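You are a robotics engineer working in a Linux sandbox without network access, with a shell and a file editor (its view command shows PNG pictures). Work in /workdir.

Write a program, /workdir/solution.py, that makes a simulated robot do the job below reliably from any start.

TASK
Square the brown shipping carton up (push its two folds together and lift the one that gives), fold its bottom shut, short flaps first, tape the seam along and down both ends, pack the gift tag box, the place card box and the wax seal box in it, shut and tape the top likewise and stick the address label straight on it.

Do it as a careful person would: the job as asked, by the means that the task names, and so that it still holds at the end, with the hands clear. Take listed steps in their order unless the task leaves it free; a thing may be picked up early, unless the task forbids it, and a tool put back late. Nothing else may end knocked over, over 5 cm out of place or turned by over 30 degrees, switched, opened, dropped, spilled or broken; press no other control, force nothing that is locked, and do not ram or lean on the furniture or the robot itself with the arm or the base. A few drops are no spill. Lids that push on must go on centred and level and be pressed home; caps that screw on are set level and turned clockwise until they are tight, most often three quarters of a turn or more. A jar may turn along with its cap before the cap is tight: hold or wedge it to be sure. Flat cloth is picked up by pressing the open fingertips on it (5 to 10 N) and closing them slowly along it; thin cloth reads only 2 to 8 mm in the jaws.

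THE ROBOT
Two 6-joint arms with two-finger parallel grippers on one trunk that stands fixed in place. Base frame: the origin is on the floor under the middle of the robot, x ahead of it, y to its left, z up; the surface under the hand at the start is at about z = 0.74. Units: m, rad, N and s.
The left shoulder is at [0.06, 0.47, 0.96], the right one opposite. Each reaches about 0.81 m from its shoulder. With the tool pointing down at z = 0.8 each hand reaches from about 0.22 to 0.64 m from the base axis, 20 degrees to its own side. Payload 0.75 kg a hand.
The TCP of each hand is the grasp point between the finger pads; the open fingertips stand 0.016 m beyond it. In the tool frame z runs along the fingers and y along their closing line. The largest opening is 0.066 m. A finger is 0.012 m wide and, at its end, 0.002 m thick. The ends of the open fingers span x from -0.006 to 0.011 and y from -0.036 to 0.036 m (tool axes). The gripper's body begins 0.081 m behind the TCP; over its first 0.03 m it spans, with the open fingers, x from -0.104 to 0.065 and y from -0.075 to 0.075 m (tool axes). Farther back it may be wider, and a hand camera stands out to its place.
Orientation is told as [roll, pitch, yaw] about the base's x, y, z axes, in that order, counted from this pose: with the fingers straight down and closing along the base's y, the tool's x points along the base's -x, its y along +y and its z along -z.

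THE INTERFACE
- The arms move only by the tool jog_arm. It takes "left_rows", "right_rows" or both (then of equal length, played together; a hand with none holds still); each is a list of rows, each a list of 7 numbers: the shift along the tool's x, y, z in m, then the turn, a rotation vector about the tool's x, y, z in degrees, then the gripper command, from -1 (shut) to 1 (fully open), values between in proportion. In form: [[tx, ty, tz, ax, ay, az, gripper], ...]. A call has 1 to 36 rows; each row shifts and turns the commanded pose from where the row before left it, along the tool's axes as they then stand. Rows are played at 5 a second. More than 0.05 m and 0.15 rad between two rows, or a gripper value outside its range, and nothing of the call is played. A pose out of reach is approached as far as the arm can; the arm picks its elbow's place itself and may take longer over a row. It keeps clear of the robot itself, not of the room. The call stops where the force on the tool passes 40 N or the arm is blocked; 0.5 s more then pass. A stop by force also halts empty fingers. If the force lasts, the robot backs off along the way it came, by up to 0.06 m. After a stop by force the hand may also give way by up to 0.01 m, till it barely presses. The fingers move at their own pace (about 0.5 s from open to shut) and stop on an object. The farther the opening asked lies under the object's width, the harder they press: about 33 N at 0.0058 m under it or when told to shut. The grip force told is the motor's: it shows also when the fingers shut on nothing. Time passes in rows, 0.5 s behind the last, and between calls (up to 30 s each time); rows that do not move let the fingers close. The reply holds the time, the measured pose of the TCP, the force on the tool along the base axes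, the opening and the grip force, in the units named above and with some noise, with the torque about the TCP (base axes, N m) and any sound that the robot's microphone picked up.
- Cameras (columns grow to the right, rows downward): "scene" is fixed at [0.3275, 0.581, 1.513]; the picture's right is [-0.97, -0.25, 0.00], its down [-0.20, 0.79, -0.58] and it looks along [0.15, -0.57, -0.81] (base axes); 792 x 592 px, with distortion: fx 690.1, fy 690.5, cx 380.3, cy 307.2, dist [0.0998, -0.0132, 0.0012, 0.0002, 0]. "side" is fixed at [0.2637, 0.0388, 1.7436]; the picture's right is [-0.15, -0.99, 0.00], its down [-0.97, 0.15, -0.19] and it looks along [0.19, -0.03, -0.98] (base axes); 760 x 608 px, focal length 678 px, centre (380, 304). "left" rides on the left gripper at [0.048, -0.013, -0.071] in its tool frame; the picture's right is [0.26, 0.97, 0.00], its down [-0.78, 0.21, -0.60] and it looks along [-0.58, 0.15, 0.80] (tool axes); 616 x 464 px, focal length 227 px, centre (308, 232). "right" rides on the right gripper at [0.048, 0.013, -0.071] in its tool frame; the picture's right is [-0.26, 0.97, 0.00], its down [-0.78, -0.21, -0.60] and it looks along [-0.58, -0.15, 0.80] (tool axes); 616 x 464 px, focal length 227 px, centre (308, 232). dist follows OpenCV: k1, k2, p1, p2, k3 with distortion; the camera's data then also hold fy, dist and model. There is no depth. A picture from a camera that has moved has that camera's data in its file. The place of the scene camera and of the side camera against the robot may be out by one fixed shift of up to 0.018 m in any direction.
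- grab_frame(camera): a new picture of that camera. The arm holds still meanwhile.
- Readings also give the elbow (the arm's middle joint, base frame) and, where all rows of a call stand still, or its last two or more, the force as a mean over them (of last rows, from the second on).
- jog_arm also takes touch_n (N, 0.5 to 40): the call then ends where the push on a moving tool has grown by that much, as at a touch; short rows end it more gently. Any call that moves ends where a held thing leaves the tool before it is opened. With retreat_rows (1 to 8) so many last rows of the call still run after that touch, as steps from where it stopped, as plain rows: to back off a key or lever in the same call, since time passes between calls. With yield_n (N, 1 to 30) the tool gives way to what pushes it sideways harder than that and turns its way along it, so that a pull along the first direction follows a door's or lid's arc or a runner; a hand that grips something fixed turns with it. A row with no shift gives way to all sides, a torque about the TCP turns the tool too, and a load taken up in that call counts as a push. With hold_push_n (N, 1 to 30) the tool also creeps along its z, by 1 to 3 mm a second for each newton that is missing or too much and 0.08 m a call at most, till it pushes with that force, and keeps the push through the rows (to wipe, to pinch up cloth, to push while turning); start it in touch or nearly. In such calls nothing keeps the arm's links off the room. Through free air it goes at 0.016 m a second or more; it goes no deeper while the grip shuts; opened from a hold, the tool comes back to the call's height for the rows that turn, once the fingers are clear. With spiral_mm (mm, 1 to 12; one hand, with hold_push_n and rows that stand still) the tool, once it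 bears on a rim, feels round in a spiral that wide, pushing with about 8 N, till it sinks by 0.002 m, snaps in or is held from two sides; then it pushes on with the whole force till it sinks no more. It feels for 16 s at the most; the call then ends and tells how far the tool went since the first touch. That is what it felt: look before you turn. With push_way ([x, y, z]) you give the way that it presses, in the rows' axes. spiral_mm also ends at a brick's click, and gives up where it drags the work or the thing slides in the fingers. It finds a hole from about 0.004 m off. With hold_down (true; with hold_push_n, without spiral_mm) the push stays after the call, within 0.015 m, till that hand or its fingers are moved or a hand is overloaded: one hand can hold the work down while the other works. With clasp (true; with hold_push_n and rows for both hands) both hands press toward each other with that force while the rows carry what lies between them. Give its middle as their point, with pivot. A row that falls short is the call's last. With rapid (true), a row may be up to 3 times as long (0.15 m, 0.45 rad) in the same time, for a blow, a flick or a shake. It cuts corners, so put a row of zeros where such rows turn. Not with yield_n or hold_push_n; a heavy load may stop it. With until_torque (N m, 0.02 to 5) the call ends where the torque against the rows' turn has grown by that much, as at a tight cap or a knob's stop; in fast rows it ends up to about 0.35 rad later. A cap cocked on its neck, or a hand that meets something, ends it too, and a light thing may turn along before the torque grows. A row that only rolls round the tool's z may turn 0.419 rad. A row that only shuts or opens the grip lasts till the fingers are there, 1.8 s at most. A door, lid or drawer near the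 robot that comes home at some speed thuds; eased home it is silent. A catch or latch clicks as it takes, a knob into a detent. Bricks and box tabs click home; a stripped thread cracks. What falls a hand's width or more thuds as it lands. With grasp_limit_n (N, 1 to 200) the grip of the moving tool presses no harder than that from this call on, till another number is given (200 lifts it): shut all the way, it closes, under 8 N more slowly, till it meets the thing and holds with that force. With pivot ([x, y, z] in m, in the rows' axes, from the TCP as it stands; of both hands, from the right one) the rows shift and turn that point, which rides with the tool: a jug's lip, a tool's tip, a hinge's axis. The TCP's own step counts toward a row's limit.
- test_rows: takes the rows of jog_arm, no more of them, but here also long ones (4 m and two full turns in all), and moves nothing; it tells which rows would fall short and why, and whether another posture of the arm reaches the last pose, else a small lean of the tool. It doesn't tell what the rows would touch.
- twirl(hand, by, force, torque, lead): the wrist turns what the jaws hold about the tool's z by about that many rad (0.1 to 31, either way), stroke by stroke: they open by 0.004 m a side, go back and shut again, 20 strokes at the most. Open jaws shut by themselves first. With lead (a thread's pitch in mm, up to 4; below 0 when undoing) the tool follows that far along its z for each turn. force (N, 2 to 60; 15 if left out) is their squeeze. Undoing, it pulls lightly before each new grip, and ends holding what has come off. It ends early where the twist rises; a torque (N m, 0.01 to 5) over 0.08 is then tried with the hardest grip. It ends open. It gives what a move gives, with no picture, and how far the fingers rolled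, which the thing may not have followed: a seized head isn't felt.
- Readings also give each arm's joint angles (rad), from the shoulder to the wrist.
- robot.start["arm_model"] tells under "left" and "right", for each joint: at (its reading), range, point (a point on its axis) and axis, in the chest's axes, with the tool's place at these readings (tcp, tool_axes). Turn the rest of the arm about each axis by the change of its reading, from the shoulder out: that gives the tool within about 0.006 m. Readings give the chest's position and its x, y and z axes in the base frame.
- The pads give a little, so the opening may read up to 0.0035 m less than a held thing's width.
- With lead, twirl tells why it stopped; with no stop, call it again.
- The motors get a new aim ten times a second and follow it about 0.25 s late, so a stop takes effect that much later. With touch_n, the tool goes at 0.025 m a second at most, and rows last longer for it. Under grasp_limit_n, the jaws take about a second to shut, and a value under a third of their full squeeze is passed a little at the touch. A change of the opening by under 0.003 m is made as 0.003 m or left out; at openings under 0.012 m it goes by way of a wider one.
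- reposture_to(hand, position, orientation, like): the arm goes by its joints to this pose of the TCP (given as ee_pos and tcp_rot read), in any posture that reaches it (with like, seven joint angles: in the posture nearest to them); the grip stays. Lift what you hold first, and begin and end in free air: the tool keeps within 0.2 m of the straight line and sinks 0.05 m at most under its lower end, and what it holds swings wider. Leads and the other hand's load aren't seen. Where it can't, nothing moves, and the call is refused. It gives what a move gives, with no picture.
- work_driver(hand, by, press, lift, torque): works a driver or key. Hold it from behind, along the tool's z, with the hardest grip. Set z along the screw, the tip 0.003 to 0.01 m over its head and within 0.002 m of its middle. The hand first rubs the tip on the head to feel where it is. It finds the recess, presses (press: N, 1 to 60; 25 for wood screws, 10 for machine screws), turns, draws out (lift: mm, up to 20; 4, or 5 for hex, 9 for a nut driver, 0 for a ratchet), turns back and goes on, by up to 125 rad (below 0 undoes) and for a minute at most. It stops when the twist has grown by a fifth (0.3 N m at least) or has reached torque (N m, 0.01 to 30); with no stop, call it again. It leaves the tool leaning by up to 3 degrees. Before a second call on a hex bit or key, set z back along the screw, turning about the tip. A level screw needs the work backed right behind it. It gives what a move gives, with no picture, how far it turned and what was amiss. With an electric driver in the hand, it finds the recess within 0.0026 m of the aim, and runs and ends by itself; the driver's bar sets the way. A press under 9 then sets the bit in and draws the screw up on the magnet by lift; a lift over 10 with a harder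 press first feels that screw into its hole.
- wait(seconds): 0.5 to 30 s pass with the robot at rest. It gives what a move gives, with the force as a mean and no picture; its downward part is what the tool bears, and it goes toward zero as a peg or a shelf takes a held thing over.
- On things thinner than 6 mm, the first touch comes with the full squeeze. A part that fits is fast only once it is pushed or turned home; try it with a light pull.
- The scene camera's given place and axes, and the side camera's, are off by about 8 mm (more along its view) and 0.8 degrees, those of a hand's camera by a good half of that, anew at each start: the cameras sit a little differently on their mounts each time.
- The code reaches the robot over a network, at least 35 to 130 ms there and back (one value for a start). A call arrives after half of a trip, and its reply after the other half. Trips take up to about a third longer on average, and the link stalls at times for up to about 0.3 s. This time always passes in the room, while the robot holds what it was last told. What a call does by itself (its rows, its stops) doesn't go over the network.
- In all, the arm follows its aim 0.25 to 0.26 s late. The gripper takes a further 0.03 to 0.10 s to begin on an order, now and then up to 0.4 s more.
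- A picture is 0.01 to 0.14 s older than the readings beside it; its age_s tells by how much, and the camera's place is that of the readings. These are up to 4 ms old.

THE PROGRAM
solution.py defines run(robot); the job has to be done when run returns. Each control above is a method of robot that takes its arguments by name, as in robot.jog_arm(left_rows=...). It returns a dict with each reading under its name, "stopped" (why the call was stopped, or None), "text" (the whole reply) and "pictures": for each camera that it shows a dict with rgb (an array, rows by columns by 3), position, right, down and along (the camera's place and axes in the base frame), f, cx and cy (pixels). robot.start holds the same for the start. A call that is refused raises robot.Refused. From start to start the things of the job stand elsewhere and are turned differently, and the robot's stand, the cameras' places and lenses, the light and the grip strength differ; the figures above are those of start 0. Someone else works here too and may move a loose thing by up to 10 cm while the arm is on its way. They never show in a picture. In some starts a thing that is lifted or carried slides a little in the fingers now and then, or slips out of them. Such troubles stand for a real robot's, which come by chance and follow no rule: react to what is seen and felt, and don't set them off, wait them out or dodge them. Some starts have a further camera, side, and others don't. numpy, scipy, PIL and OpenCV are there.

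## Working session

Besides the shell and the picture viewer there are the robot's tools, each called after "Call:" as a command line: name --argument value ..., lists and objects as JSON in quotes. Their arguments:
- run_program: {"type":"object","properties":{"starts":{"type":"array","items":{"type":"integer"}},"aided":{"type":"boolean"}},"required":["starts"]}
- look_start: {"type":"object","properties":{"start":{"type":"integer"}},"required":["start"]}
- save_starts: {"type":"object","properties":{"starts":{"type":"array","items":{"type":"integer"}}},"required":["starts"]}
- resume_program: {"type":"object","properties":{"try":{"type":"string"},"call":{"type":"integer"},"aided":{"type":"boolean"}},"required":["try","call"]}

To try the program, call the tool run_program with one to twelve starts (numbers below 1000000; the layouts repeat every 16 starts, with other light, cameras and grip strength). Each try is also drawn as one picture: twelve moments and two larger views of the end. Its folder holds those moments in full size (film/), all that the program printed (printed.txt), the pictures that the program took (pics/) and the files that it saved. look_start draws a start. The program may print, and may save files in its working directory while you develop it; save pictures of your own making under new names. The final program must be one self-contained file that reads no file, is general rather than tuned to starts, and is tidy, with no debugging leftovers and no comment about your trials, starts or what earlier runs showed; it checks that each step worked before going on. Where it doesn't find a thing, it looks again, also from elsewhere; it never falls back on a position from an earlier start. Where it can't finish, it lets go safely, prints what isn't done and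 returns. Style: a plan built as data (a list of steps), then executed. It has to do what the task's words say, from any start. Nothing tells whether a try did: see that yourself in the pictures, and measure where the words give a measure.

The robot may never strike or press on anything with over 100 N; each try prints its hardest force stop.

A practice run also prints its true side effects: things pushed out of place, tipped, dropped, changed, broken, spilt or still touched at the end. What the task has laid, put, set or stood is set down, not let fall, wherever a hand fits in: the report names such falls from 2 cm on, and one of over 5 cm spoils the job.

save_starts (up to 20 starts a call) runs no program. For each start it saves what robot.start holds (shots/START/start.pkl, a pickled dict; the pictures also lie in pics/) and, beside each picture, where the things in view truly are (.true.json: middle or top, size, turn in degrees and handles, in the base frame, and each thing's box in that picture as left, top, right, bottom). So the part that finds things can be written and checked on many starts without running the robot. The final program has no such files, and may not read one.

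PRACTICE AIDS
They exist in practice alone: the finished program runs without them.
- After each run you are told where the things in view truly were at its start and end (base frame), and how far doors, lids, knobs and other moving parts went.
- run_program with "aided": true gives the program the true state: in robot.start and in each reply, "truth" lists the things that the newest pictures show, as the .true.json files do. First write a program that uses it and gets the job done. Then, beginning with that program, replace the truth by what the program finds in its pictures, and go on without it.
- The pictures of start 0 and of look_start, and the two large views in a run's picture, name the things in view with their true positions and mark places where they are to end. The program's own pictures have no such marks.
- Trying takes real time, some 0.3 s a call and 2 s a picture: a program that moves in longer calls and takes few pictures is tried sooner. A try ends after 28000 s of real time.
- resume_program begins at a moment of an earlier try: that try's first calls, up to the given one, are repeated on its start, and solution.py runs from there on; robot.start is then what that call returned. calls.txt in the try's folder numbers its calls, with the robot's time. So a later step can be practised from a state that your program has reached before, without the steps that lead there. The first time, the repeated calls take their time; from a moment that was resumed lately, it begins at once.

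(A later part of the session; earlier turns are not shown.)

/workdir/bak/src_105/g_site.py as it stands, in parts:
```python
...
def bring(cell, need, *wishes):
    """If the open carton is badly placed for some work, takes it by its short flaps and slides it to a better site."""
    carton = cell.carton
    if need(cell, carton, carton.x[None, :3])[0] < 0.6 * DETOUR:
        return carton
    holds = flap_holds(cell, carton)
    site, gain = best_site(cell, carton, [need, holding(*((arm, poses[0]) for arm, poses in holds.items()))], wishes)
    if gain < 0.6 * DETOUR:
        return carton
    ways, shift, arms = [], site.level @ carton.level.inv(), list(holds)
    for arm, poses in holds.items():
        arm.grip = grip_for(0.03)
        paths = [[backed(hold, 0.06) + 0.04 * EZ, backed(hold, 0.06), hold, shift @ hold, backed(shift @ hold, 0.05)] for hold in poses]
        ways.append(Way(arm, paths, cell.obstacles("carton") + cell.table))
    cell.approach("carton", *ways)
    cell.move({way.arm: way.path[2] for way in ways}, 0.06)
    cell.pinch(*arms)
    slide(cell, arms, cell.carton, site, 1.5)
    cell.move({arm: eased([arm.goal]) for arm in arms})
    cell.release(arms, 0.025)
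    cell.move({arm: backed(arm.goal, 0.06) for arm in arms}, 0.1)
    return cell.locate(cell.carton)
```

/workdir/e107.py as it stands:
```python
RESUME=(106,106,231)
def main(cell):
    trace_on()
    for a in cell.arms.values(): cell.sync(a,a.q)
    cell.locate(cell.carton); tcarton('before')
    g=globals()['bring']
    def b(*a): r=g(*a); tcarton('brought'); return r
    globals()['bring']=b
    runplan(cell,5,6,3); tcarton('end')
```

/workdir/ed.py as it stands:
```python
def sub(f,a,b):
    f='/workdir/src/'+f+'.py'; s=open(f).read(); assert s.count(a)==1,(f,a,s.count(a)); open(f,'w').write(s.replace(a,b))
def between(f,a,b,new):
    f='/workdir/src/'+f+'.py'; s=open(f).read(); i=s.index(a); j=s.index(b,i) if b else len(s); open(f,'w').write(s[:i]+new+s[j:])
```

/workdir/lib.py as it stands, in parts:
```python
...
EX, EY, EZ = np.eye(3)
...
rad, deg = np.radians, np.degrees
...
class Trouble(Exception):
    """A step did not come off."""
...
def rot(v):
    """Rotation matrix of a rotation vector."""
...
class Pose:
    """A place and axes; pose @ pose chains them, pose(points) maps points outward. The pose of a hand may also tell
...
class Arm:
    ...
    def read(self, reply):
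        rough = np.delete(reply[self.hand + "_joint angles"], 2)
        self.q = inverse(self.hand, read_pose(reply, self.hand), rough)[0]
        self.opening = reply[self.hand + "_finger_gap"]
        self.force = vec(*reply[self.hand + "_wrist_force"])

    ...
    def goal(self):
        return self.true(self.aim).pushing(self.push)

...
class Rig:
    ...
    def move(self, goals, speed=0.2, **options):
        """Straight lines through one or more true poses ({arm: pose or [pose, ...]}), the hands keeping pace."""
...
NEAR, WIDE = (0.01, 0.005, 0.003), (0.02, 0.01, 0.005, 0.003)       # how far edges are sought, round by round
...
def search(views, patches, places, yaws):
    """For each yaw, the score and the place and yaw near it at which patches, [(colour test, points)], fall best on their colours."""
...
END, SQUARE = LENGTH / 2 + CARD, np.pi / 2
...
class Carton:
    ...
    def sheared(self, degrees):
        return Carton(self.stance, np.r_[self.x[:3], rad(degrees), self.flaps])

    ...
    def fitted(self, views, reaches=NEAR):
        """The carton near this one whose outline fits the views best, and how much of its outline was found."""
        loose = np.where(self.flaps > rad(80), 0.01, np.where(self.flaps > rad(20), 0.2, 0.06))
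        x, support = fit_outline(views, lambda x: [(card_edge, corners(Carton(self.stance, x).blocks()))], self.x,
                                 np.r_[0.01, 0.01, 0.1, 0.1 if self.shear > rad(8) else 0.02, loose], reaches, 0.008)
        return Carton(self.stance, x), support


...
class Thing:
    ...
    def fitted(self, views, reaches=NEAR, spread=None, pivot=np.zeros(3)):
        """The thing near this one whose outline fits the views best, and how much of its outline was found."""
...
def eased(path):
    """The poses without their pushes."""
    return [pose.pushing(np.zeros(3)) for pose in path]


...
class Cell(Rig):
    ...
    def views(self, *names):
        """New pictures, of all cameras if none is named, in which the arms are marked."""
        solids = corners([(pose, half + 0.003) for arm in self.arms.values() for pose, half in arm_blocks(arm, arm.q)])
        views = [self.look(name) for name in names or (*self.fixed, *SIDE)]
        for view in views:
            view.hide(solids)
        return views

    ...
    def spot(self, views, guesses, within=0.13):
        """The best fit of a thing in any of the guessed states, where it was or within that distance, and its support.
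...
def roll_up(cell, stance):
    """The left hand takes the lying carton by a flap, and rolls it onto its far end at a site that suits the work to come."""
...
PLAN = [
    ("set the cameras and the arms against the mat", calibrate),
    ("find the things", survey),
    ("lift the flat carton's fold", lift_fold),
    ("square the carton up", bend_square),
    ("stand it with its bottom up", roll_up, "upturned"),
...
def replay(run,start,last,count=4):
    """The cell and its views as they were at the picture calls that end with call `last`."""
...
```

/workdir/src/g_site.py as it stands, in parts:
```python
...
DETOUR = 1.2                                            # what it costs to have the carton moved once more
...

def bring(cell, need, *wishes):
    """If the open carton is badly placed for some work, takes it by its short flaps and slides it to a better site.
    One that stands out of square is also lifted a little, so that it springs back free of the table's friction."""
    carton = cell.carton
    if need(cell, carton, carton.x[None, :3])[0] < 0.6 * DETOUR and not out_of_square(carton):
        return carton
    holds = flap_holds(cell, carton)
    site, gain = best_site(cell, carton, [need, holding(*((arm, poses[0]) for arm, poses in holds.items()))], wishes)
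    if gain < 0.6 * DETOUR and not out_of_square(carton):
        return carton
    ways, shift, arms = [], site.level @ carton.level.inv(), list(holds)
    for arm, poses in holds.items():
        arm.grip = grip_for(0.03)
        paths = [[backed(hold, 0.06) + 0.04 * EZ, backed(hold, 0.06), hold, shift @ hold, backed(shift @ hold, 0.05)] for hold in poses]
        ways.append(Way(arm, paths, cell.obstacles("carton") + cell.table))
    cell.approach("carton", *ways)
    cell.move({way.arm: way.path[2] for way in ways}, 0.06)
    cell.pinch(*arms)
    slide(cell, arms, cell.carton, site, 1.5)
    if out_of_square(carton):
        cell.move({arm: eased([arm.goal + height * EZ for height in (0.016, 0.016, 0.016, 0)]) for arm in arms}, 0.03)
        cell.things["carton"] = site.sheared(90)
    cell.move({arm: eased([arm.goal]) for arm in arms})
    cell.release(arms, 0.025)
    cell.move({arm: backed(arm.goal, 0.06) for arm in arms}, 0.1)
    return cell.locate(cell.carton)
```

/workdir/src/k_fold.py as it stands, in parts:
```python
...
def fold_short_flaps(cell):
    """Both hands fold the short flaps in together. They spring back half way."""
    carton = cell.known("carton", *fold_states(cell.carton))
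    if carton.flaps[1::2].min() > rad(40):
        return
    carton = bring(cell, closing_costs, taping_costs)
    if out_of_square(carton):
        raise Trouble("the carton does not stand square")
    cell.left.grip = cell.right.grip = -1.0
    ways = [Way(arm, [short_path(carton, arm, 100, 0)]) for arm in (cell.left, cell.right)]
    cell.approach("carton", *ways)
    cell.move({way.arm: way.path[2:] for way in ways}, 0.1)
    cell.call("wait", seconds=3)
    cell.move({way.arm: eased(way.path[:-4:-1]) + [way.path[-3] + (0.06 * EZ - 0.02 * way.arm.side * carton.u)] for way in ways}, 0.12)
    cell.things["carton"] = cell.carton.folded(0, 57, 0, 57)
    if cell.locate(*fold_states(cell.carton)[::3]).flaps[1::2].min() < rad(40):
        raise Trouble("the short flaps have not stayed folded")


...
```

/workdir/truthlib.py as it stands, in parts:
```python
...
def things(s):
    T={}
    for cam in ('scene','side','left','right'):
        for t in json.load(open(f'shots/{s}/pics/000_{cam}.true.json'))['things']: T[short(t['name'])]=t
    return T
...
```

```bash
cd /workdir && cp bak/src_105/g_site.py bak/src_105/k_fold.py src/ && cat > ed110.py <<'EOF'
from ed import *
sub('g_site','''def bring(cell, need, *wishes):
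    """If the open carton is badly placed for some work, takes it by its short flaps and slides it to a better site."""
    carton = cell.carton
    if need(cell, carton, carton.x[None, :3])[0] < 0.6 * DETOUR:
        return carton
''','''def off_square(carton):
    """By how many degrees the carton stands out of square while both its ends are open."""
    return abs(deg(carton.shear) - 90) * (carton.stance == "upturned")


def twist_square(cell, arms):
    """The hands that pinch the short flaps turn them till the walls stand square."""
    carton = cell.carton.sheared(90).fitted(cell.views(), WIDE)[0]
    turn = rot(np.clip(SQUARE - carton.shear, -0.1, 0.1) * EZ)
    cell.move({arm: Pose(arm.goal.p, turn @ arm.goal.R) for arm in arms}, 0.03)
    cell.things["carton"] = carton.sheared(90)


def bring(cell, need, *wishes):
    """If the open carton is badly placed for some work, or stands out of square, takes it by its short flaps, slides it to
    a better site and squares it."""
    carton = cell.carton
    square = off_square(carton) < 2.5
    if square and need(cell, carton, carton.x[None, :3])[0] < 0.6 * DETOUR:
        return carton
''')
sub('g_site','''    if gain < 0.6 * DETOUR:
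        return carton
    ways''','''    if square and gain < 0.6 * DETOUR:
        return carton
    ways''')
sub('g_site','''    cell.move({arm: eased([arm.goal]) for arm in arms})
''','''    cell.move({arm: eased([arm.goal]) for arm in arms})
    if carton.stance == "upturned":
        twist_square(cell, arms)
''')
sub('k_fold','''    """Both hands fold the short flaps in together. They spring back half way."""''','''    """Both hands fold the short flaps in together; they spring back half way. The push would flatten a carton that is
    not square."""''')
sub('k_fold','''    carton = bring(cell, closing_costs, taping_costs)
''','''    carton = bring(cell, closing_costs, taping_costs)
    if off_square(carton) > 4:
        raise Trouble("the carton does not stand square")
''')
EOF
python3 ed110.py && cp e107.py e110.py && ./mk e110.py && sed -n 60,125p src/g_site.py; for d in runs/10[1345]_*; do [ -e $d/pics/000_side.png ] || echo -n "$d "; done; echo; for d in shots/*/; do ls $d/pics 2>/dev/null | grep -q side || echo -n "$d "; done
```

```text
def slide(cell, arms, carton, site, lead=0.0, speed=0.05):
    """The hands, as they hold the carton, take it over the table to a site."""
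    distance, turn = carton.level.gap(site.level)
    steps = np.linspace(0, 1, int(max(distance / 0.02, turn / 0.1)) + 2)[1:]
    paths = {arm: [carton.level.toward(site.level, t) @ carton.level.inv() @ arm.goal for t in steps] for arm in arms}
    cell.move({arm: [pose.pushing(arm.push + lead * unit(path[-1].p - arm.goal.p)) for pose in path] for arm, path in paths.items()}, speed)
    cell.things["carton"] = site


def flap_holds(cell, carton):
    """For each hand that is to slide the open carton, the poses in which it may pinch a short flap by its free edge."""
    if carton.stance == "lying":
        up = carton.level.R @ vec(np.cos(carton.shear), 0, np.sin(carton.shear))
        point = carton.pose((-LENGTH / 2 - 0.001, 0.026 - HEIGHT / 2 - FLAP, 0.001)) + 0.105 * up
        return {cell.right: [tips_at(point, aim(carton.w * np.cos(rad(lean)) - up * np.sin(rad(lean)), roll * up))
                             for lean in (48, 38, 56) for roll in (-1, 1)]}
    flaps = {arm: carton.hinge(2 + arm.side) @ Pose(R=rot(carton.flaps[2 + arm.side] * EY)) for arm in (cell.left, cell.right)}
    return {arm: [tips_at(flap((FLAP - 0.022) * EZ), aim(carton.w * np.sin(rad(lean)) - flap.R[:, 2] * np.cos(rad(lean)), roll * carton.w))
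                  for lean, roll in ((20, -1), (20, 1), (32, -1), (5, -1), (-12, -1))] for arm, flap in flaps.items()}


def off_square(carton):
    """By how many degrees the carton stands out of square while both its ends are open."""
    return abs(deg(carton.shear) - 90) * (carton.stance == "upturned")


def twist_square(cell, arms):
    """The hands that pinch the short flaps turn them till the walls stand square."""
    carton = cell.carton.sheared(90).fitted(cell.views(), WIDE)[0]
    turn = rot(np.clip(SQUARE - carton.shear, -0.1, 0.1) * EZ)
    cell.move({arm: Pose(arm.goal.p, turn @ arm.goal.R) for arm in arms}, 0.03)
    cell.things["carton"] = carton.sheared(90)


def bring(cell, need, *wishes):
    """If the open carton is badly placed for some work, or stands out of square, takes it by its short flaps, slides it to
    a better site and squares it."""
    carton = cell.carton
    square = off_square(carton) < 2.5
    if square and need(cell, carton, carton.x[None, :3])[0] < 0.6 * DETOUR:
        return carton
    holds = flap_holds(cell, carton)
    site, gain = best_site(cell, carton, [need, holding(*((arm, poses[0]) for arm, poses in holds.items()))], wishes)
    if square and gain < 0.6 * DETOUR:
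        return carton
    ways, shift, arms = [], site.level @ carton.level.inv(), list(holds)
    for arm, poses in holds.items():
        arm.grip = grip_for(0.03)
        paths = [[backed(hold, 0.06) + 0.04 * EZ, backed(hold, 0.06), hold, shift @ hold, backed(shift @ hold, 0.05)] for hold in poses]
        ways.append(Way(arm, paths, cell.obstacles("carton") + cell.table))
    cell.approach("carton", *ways)
    cell.move({way.arm: way.path[2] for way in ways}, 0.06)
    cell.pinch(*arms)
    slide(cell, arms, cell.carton, site, 1.5)
    cell.move({arm: eased([arm.goal]) for arm in arms})
    if carton.stance == "upturned":
        twist_square(cell, arms)
    cell.release(arms, 0.025)
    cell.move({arm: backed(arm.goal, 0.06) for arm in arms}, 0.1)
    return cell.locate(cell.carton)
```

Call:
resume_program --try "105_start231" --call 133 --aided true

```text
start 231: the program ran to its end; ended at 280 s after 82 calls; force stops 0; side effects: none; picture: runs/110_start231/film.png
truly, at the start (base frame, m): gift tag box middle [0.436, -0.429, 0.764], turned 69.0 degrees; brown shipping carton inside top [0.418, 0.089, 0.818], turned -97.0 degrees; place card box middle [0.498, -0.298, 0.763], turned 69.0 degrees; wax seal box middle [0.541, -0.392, 0.766], turned 69.0 degrees; address label middle [0.325, 0.343, 0.815], turned -81.0 degrees; brown shipping carton left bottom flap middle [0.382, 0.124, 0.748], turned to 0.0 degrees (shut 90.0, open 0.0); brown shipping carton front bottom flap middle [0.375, 0.095, 0.742], turned to 0.0 degrees (shut 90.0, open 0.0); brown shipping carton left wall middle [0.461, 0.114, 0.748], turned to 2.0 degrees (shut 90.0, open 0.0); brown shipping carton left top flap middle [0.541, 0.105, 0.748], turned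 to 0.0 degrees (shut 90.0, open 0.0); brown shipping carton front top flap middle [0.541, 0.075, 0.742], turned to 0.0 degrees (shut 90.0, open 0.0); order board middle [0.491, -0.37, 0.744], turned 69.0 degrees; label feeder middle [0.369, 0.35, 0.777], turned -81.0 degrees; brown shipping carton back bottom flap middle [0.357, -0.054, 0.751], turned to 0.0 degrees (shut 90.0, open 0.0); brown shipping carton right wall middle [0.436, -0.094, 0.744], turned to 2.0 degrees (shut 90.0, open 0.0); brown shipping carton right bottom flap middle [0.357, -0.085, 0.744], turned to -0.0 degrees (shut 90.0, open 0.0); brown shipping carton back wall middle [0.44, -0.064, 0.751], turned to 178.0 degrees (shut 90.0, open 0.0)
truly, at the end (base frame, m): brown shipping carton middle [0.313, 0.034, 0.861], turned -72.0 degrees; gift tag box middle [0.436, -0.429, 0.764], turned 69.0 degrees; brown shipping carton inside top [0.386, 0.058, 0.901], turned -72.0 degrees; place card box middle [0.498, -0.298, 0.763], turned 69.0 degrees; wax seal box middle [0.541, -0.392, 0.766], turned 69.0 degrees; address label middle [0.325, 0.343, 0.815], turned -81.0 degrees; brown shipping carton left bottom flap middle [0.365, 0.123, 0.906], turned to 86.2 degrees (shut 90.0, open 0.0); brown shipping carton front bottom flap middle [0.337, 0.042, 0.935], turned to 42.0 degrees (shut 90.0, open 0.0); brown shipping carton left wall middle [0.353, 0.16, 0.861], turned to 89.9 degrees (shut 90.0, open 0.0); brown shipping carton right bottom flap middle [0.407, -0.008, 0.906], turned to 86.2 degrees (shut 90.0, open 0.0); brown shipping carton right wall middle [0.418, -0.044, 0.861], turned to 89.9 degrees (shut 90.0, open 0.0); brown shipping carton back bottom flap middle [0.435, 0.073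, 0.936], turned to 42.0 degrees (shut 90.0, open 0.0); brown shipping carton left top flap middle [0.353, 0.16, 0.782], turned to 0.0 degrees (shut 90.0, open 0.0); label feeder middle [0.369, 0.35, 0.777], turned -81.0 degrees; brown shipping carton right top flap middle [0.418, -0.044, 0.782], turned to -0.1 degrees (shut 90.0, open 0.0); brown shipping carton back wall middle [0.459, 0.081, 0.861], turned to 90.1 degrees (shut 90.0, open 0.0)
truly, parts that move: brown shipping carton left bottom flap turns from 90 (shut) to 0 (open) degrees: 0 at the start, 0 to 101.2 on the way, 86.2 at the end; brown shipping carton front bottom flap turns from 90 (shut) to 0 (open) degrees: 0 at the start, 0 to 74.8 on the way, 42 at the end; brown shipping carton left wall turns from 90 (shut) to 0 (open) degrees: 2 at the start, 2 to 90 on the way, 89.9 at the end; brown shipping carton left top flap turns from 90 (shut) to 0 (open) degrees: 0 at the start, 0 to 0 on the way, 0 at the end; brown shipping carton front top flap turns from 90 (shut) to 0 (open) degrees: 0 at the start, 0 to 1.6 on the way, 0.9 at the end; brown shipping carton back bottom flap turns from 90 (shut) to 0 (open) degrees: 0 at the start, -1.2 to 75.9 on the way, 42 at the end; brown shipping carton right wall turns from 90 (shut) to 0 (open) degrees: 2 at the start, 2 to 90 on the way, 89.9 at the end; brown shipping carton right bottom flap turns from 90 (shut) to 0 (open) degrees: -0 at the start, -0.1 to 100.7 on the way, 86.2 at the end
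```

```bash
cd /workdir && cat runs/110_start231/out.txt | cut -c1-150; diff -r bak/src_105 src | head -70
```

```text
[113]   spot upturned [0.3773 0.059 ] [-74.7  84.1  -0.6   0.1   1.6   5.3] s=0.78 d=[-6.  7.]
    before [0.382, 0.071, 0.901] -75.0 backB=0 backW=95 frontB=0 leftB=5 leftT=0 leftW=85 rightB=0 rightT=-0 rightW=85
--- 5 fold the bottom's short flaps [call 113 t=180.9]
[113]   best_site [0.383 0.052] -75 gain 0.1
[120]   spot upturned [0.3777 0.0587] [-74.1  83.8  -0.5   0.1   1.6   4.4] s=0.82 d=[ 0. -0.]
[136]   spot upturned [0.3837 0.0519] [-73.8  89.9   0.2  -0.1   1.1   4.6] s=0.79 d=[-2.  1.]
    brought [0.391, 0.058, 0.901] -74.0 backB=0 backW=90 frontB=0 leftB=5 leftT=0 leftW=90 rightB=-0 rightT=-0 rightW=90
[143]   spot upturned [0.3839 0.0516] [-73.7  89.7   0.1   0.1   1.1   4.4] s=0.84 d=[ 0. -0.]
[151]   spot upturned [0.3799 0.0489] [-72.4  88.3  -0.8  55.3  -0.   56.8] s=0.75 d=[-4. -3.]
--- 6 fold the bottom's long flaps [call 151 t=217.4]
[158]   spot upturned [0.3791 0.0487] [-72.4  88.4  -0.2  55.7  -0.5  56.2] s=0.78 d=[-1. -0.]
[179]   best_site [0.397 0.066] -70 gain 0.2
[188]   spot upturned [0.3785 0.0522] [-72.2  89.9  42.6  88.   42.7  87.9] s=0.82 d=[-1.  4.]
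--- end [call 188 t=279.4]
    end [0.386, 0.058, 0.901] -72.0 backB=42 backW=90 frontB=42 leftB=86 leftT=0 leftW=90 rightB=86 rightT=-0 rightW=90
diff -r bak/src_105/g_site.py src/g_site.py
80a81,93
> def off_square(carton):
>     """By how many degrees the carton stands out of square while both its ends are open."""
>     return abs(deg(carton.shear) - 90) * (carton.stance == "upturned")
> 
> 
> def twist_square(cell, arms):
>     """The hands that pinch the short flaps turn them till the walls stand square."""
>     carton = cell.carton.sheared(90).fitted(cell.views(), WIDE)[0]
>     turn = rot(np.clip(SQUARE - carton.shear, -0.1, 0.1) * EZ)
>     cell.move({arm: Pose(arm.goal.p, turn @ arm.goal.R) for arm in arms}, 0.03)
>     cell.things["carton"] = carton.sheared(90)
> 
> 
82c95,96
<     """If the open carton is badly placed for some work, takes it by its short flaps and slides it to a better site."""
---
>     """If the open carton is badly placed for some work, or stands out of square, takes it by its short flaps, slides it to
>     a better site and squares it."""
84c98,99
<     if need(cell, carton, carton.x[None, :3])[0] < 0.6 * DETOUR:
---
>     square = off_square(carton) < 2.5
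>     if square and need(cell, carton, carton.x[None, :3])[0] < 0.6 * DETOUR:
88c103
<     if gain < 0.6 * DETOUR:
---
>     if square and gain < 0.6 * DETOUR:
99a115,116
>     if carton.stance == "upturned":
>         twist_square(cell, arms)
diff -r bak/src_105/k_fold.py src/k_fold.py
75c75,76
<     """Both hands fold the short flaps in together. They spring back half way."""
---
>     """Both hands fold the short flaps in together; they spring back half way. The push would flatten a carton that is
>     not square."""
79a81,82
>     if off_square(carton) > 4:
>         raise Trouble("the carton does not stand square")
```

```bash
cd /workdir && cat src/[a-y]_*.py src/z_dev.py > lib.py && cat > t231.py <<'EOF'
import dry as D, lib, sys
from dry import *
def rolled_askew(cell,stance):
    roll_up(cell,stance); cell.things['carton']=cell.carton.sheared(85)
D.PLAN=PLAN[:4]+[(PLAN[4][0],rolled_askew,'upturned')]+PLAN[5:6]
if __name__=='__main__':
    from multiprocessing import Pool
    with Pool(2) as p:
        for r in p.imap(partial(D.dry,verbose=False),list(W)): print(r.split(' ')[0],[x for x in r.split(' | ') if x.startswith(('5:','6:'))] or r[-200:],flush=True)
EOF
python3 t231.py
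cat > t231b.py <<'EOF'
from lib import *
import re,glob
for d in sorted(glob.glob('runs/0[89]*_start*')+glob.glob('runs/10[026]_start*')):
    try: out=open(d+'/out.txt').read()
    except OSError: continue
    m=re.search(r'--- 4 stand.*?\[(\d+)\]   spot upturned (.*?)\n',out,re.S)
    if not m: continue
    run,start=int(d[5:8]),int(d.split('start')[1])
    try:
        cell=replay(run,start,int(m[1])); V=cell.views(); c=cell.carton
        a=cell.spot(V,[c])[0]; b=cell.spot([v for v in V if v.name!='side'],[c])[0]
        print(d,'all',round(deg(a.shear),1),'no side',round(deg(b.shear),1),flush=True)
    except Exception as e: print(d,'skip',repr(e)[:60])
EOF
timeout 300 python3 t231b.py
```

```text
#0 ['5:fold_short(0.38,0.05,-75)+slide ']
#1 ['5:fold_short(0.44,0.07,-90)+slide q3r=27[ approach:1438]']
#2 ['5:fold_short(0.43,0.07,-80)+slide ']
#3 ['5:fold_short(0.38,0.05,-75)+slide ']
#4 ['5:fold_short(0.39,0.04,-75)+slide ']
#5 ['5:fold_short(0.38,0.05,-75)+slide ']
#6 ['5:fold_short(0.37,0.04,-75)+slide ']
#7 ['5:fold_short(0.39,0.04,-75)+slide ']
#8 ['5:fold_short(0.37,0.01,-80)+slide ']
#9 ['5:fold_short(0.39,0.04,-75)+slide ']
#10 ['5:fold_short(0.39,0.04,-75)+slide ']
#11 ['5:fold_short(0.41,0.07,-90)+slide ']
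#12 ['5:fold_short(0.39,0.04,-75)+slide ']
#13 ['5:fold_short(0.39,0.04,-75)+slide ']
#14 ['5:fold_short(0.39,0.04,-75)+slide ']
#15 ['5:fold_short(0.38,0.05,-75)+slide ']
runs/081_start17 all 89.5 no side 89.4
runs/081_start20 all 89.3 no side 89.9
runs/081_start22 all 89.0 no side 88.0
runs/081_start24 all 89.4 no side 89.5
runs/081_start25 all 88.7 no side 88.7
runs/081_start28 all 88.8 no side 89.2
runs/081_start30 all 89.3 no side 90.1
runs/081_start31 all 88.7 no side 88.7
runs/082_start33 all 88.7 no side 89.3
runs/082_start38 all 90.1 no side 90.4
runs/082_start40 all 89.8 no side 89.5
runs/082_start41 all 89.6 no side 89.5
runs/082_start44 all 88.9 no side 88.5
runs/082_start46 all 88.8 no side 88.8
runs/082_start47 all 88.8 no side 88.8
runs/082_start52 all 88.7 no side 88.5
runs/086_start100 all 89.2 no side 89.2
runs/086_start101 all 88.2 no side 88.2
runs/086_start102 all 89.1 no side 89.1
runs/086_start103 all 89.9 no side 89.9
runs/086_start104 all 88.6 no side 88.6
runs/086_start106 all 88.2 no side 88.2
runs/086_start108 all 89.3 no side 89.3
runs/086_start109 all 89.6 no side 89.6
runs/086_start96 all 88.2 no side 88.2
runs/086_start97 all 89.3 no side 89.3
runs/086_start98 all 91.6 no side 91.6
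runs/086_start99 all 89.1 no side 89.1
runs/093_start100 all 89.5 no side 89.7
runs/093_start101 all 88.5 no side 88.6
runs/093_start103 all 89.1 no side 89.1
runs/093_start104 all 90.0 no side 90.0
runs/093_start106 all 88.5 no side 88.5
runs/093_start107 all 88.6 no side 88.6
runs/093_start109 all 90.1 no side 90.1
runs/093_start110 all 89.3 no side 89.3
runs/093_start38 all 89.4 no side 89.8
runs/093_start96 all 85.2 no side 85.3
runs/093_start97 all 89.9 no side 90.2
runs/093_start99 all 90.0 no side 89.6
runs/097_start100 all 88.0 no side 87.9
runs/097_start103 all 90.4 no side 90.4
runs/097_start104 all 92.5 no side 92.5
runs/097_start106 all 89.5 no side 89.5
runs/097_start110 all 89.5 no side 89.5
runs/097_start114 all 91.3 no side 91.3
runs/097_start120 all 90.4 no side 90.7
runs/097_start127 all 90.6 no side 90.8
runs/097_start140 all 89.8 no side 89.9
runs/097_start96 all 90.8 no side 91.0
runs/097_start97 all 89.7 no side 89.3
runs/097_start99 all 89.7 no side 89.9
runs/102_start200 all 89.5 no side 90.1
runs/102_start204 all 89.4 no side 89.5
runs/102_start206 all 88.8 no side 89.0
runs/102_start208 all 89.3 no side 89.4
runs/106_start231 all 88.6 no side 88.5
```

```bash
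cd /workdir && cat src/[a-y]_*.py > solution.py && python3 -m py_compile solution.py && cp -r src bak/src_111 && cp solution.py bak/solution_111.py; wc -l solution.py; awk 'length>140' solution.py | wc -l; grep -c "truth\|pickle\|open(" solution.py; tail -7 solution.py
```

```text
2322 solution.py
0
0

def run(robot):
    cell = Cell(robot)
    undone = [text for text, *_ in dropwhile(lambda step: attempt(cell, *step), PLAN)]
    if not attempt(cell, "take the hands clear", leave):
        undone.append("take the hands clear")
    print(f"Not done: {'; '.join(undone)}." if undone else "The job is done.")
```

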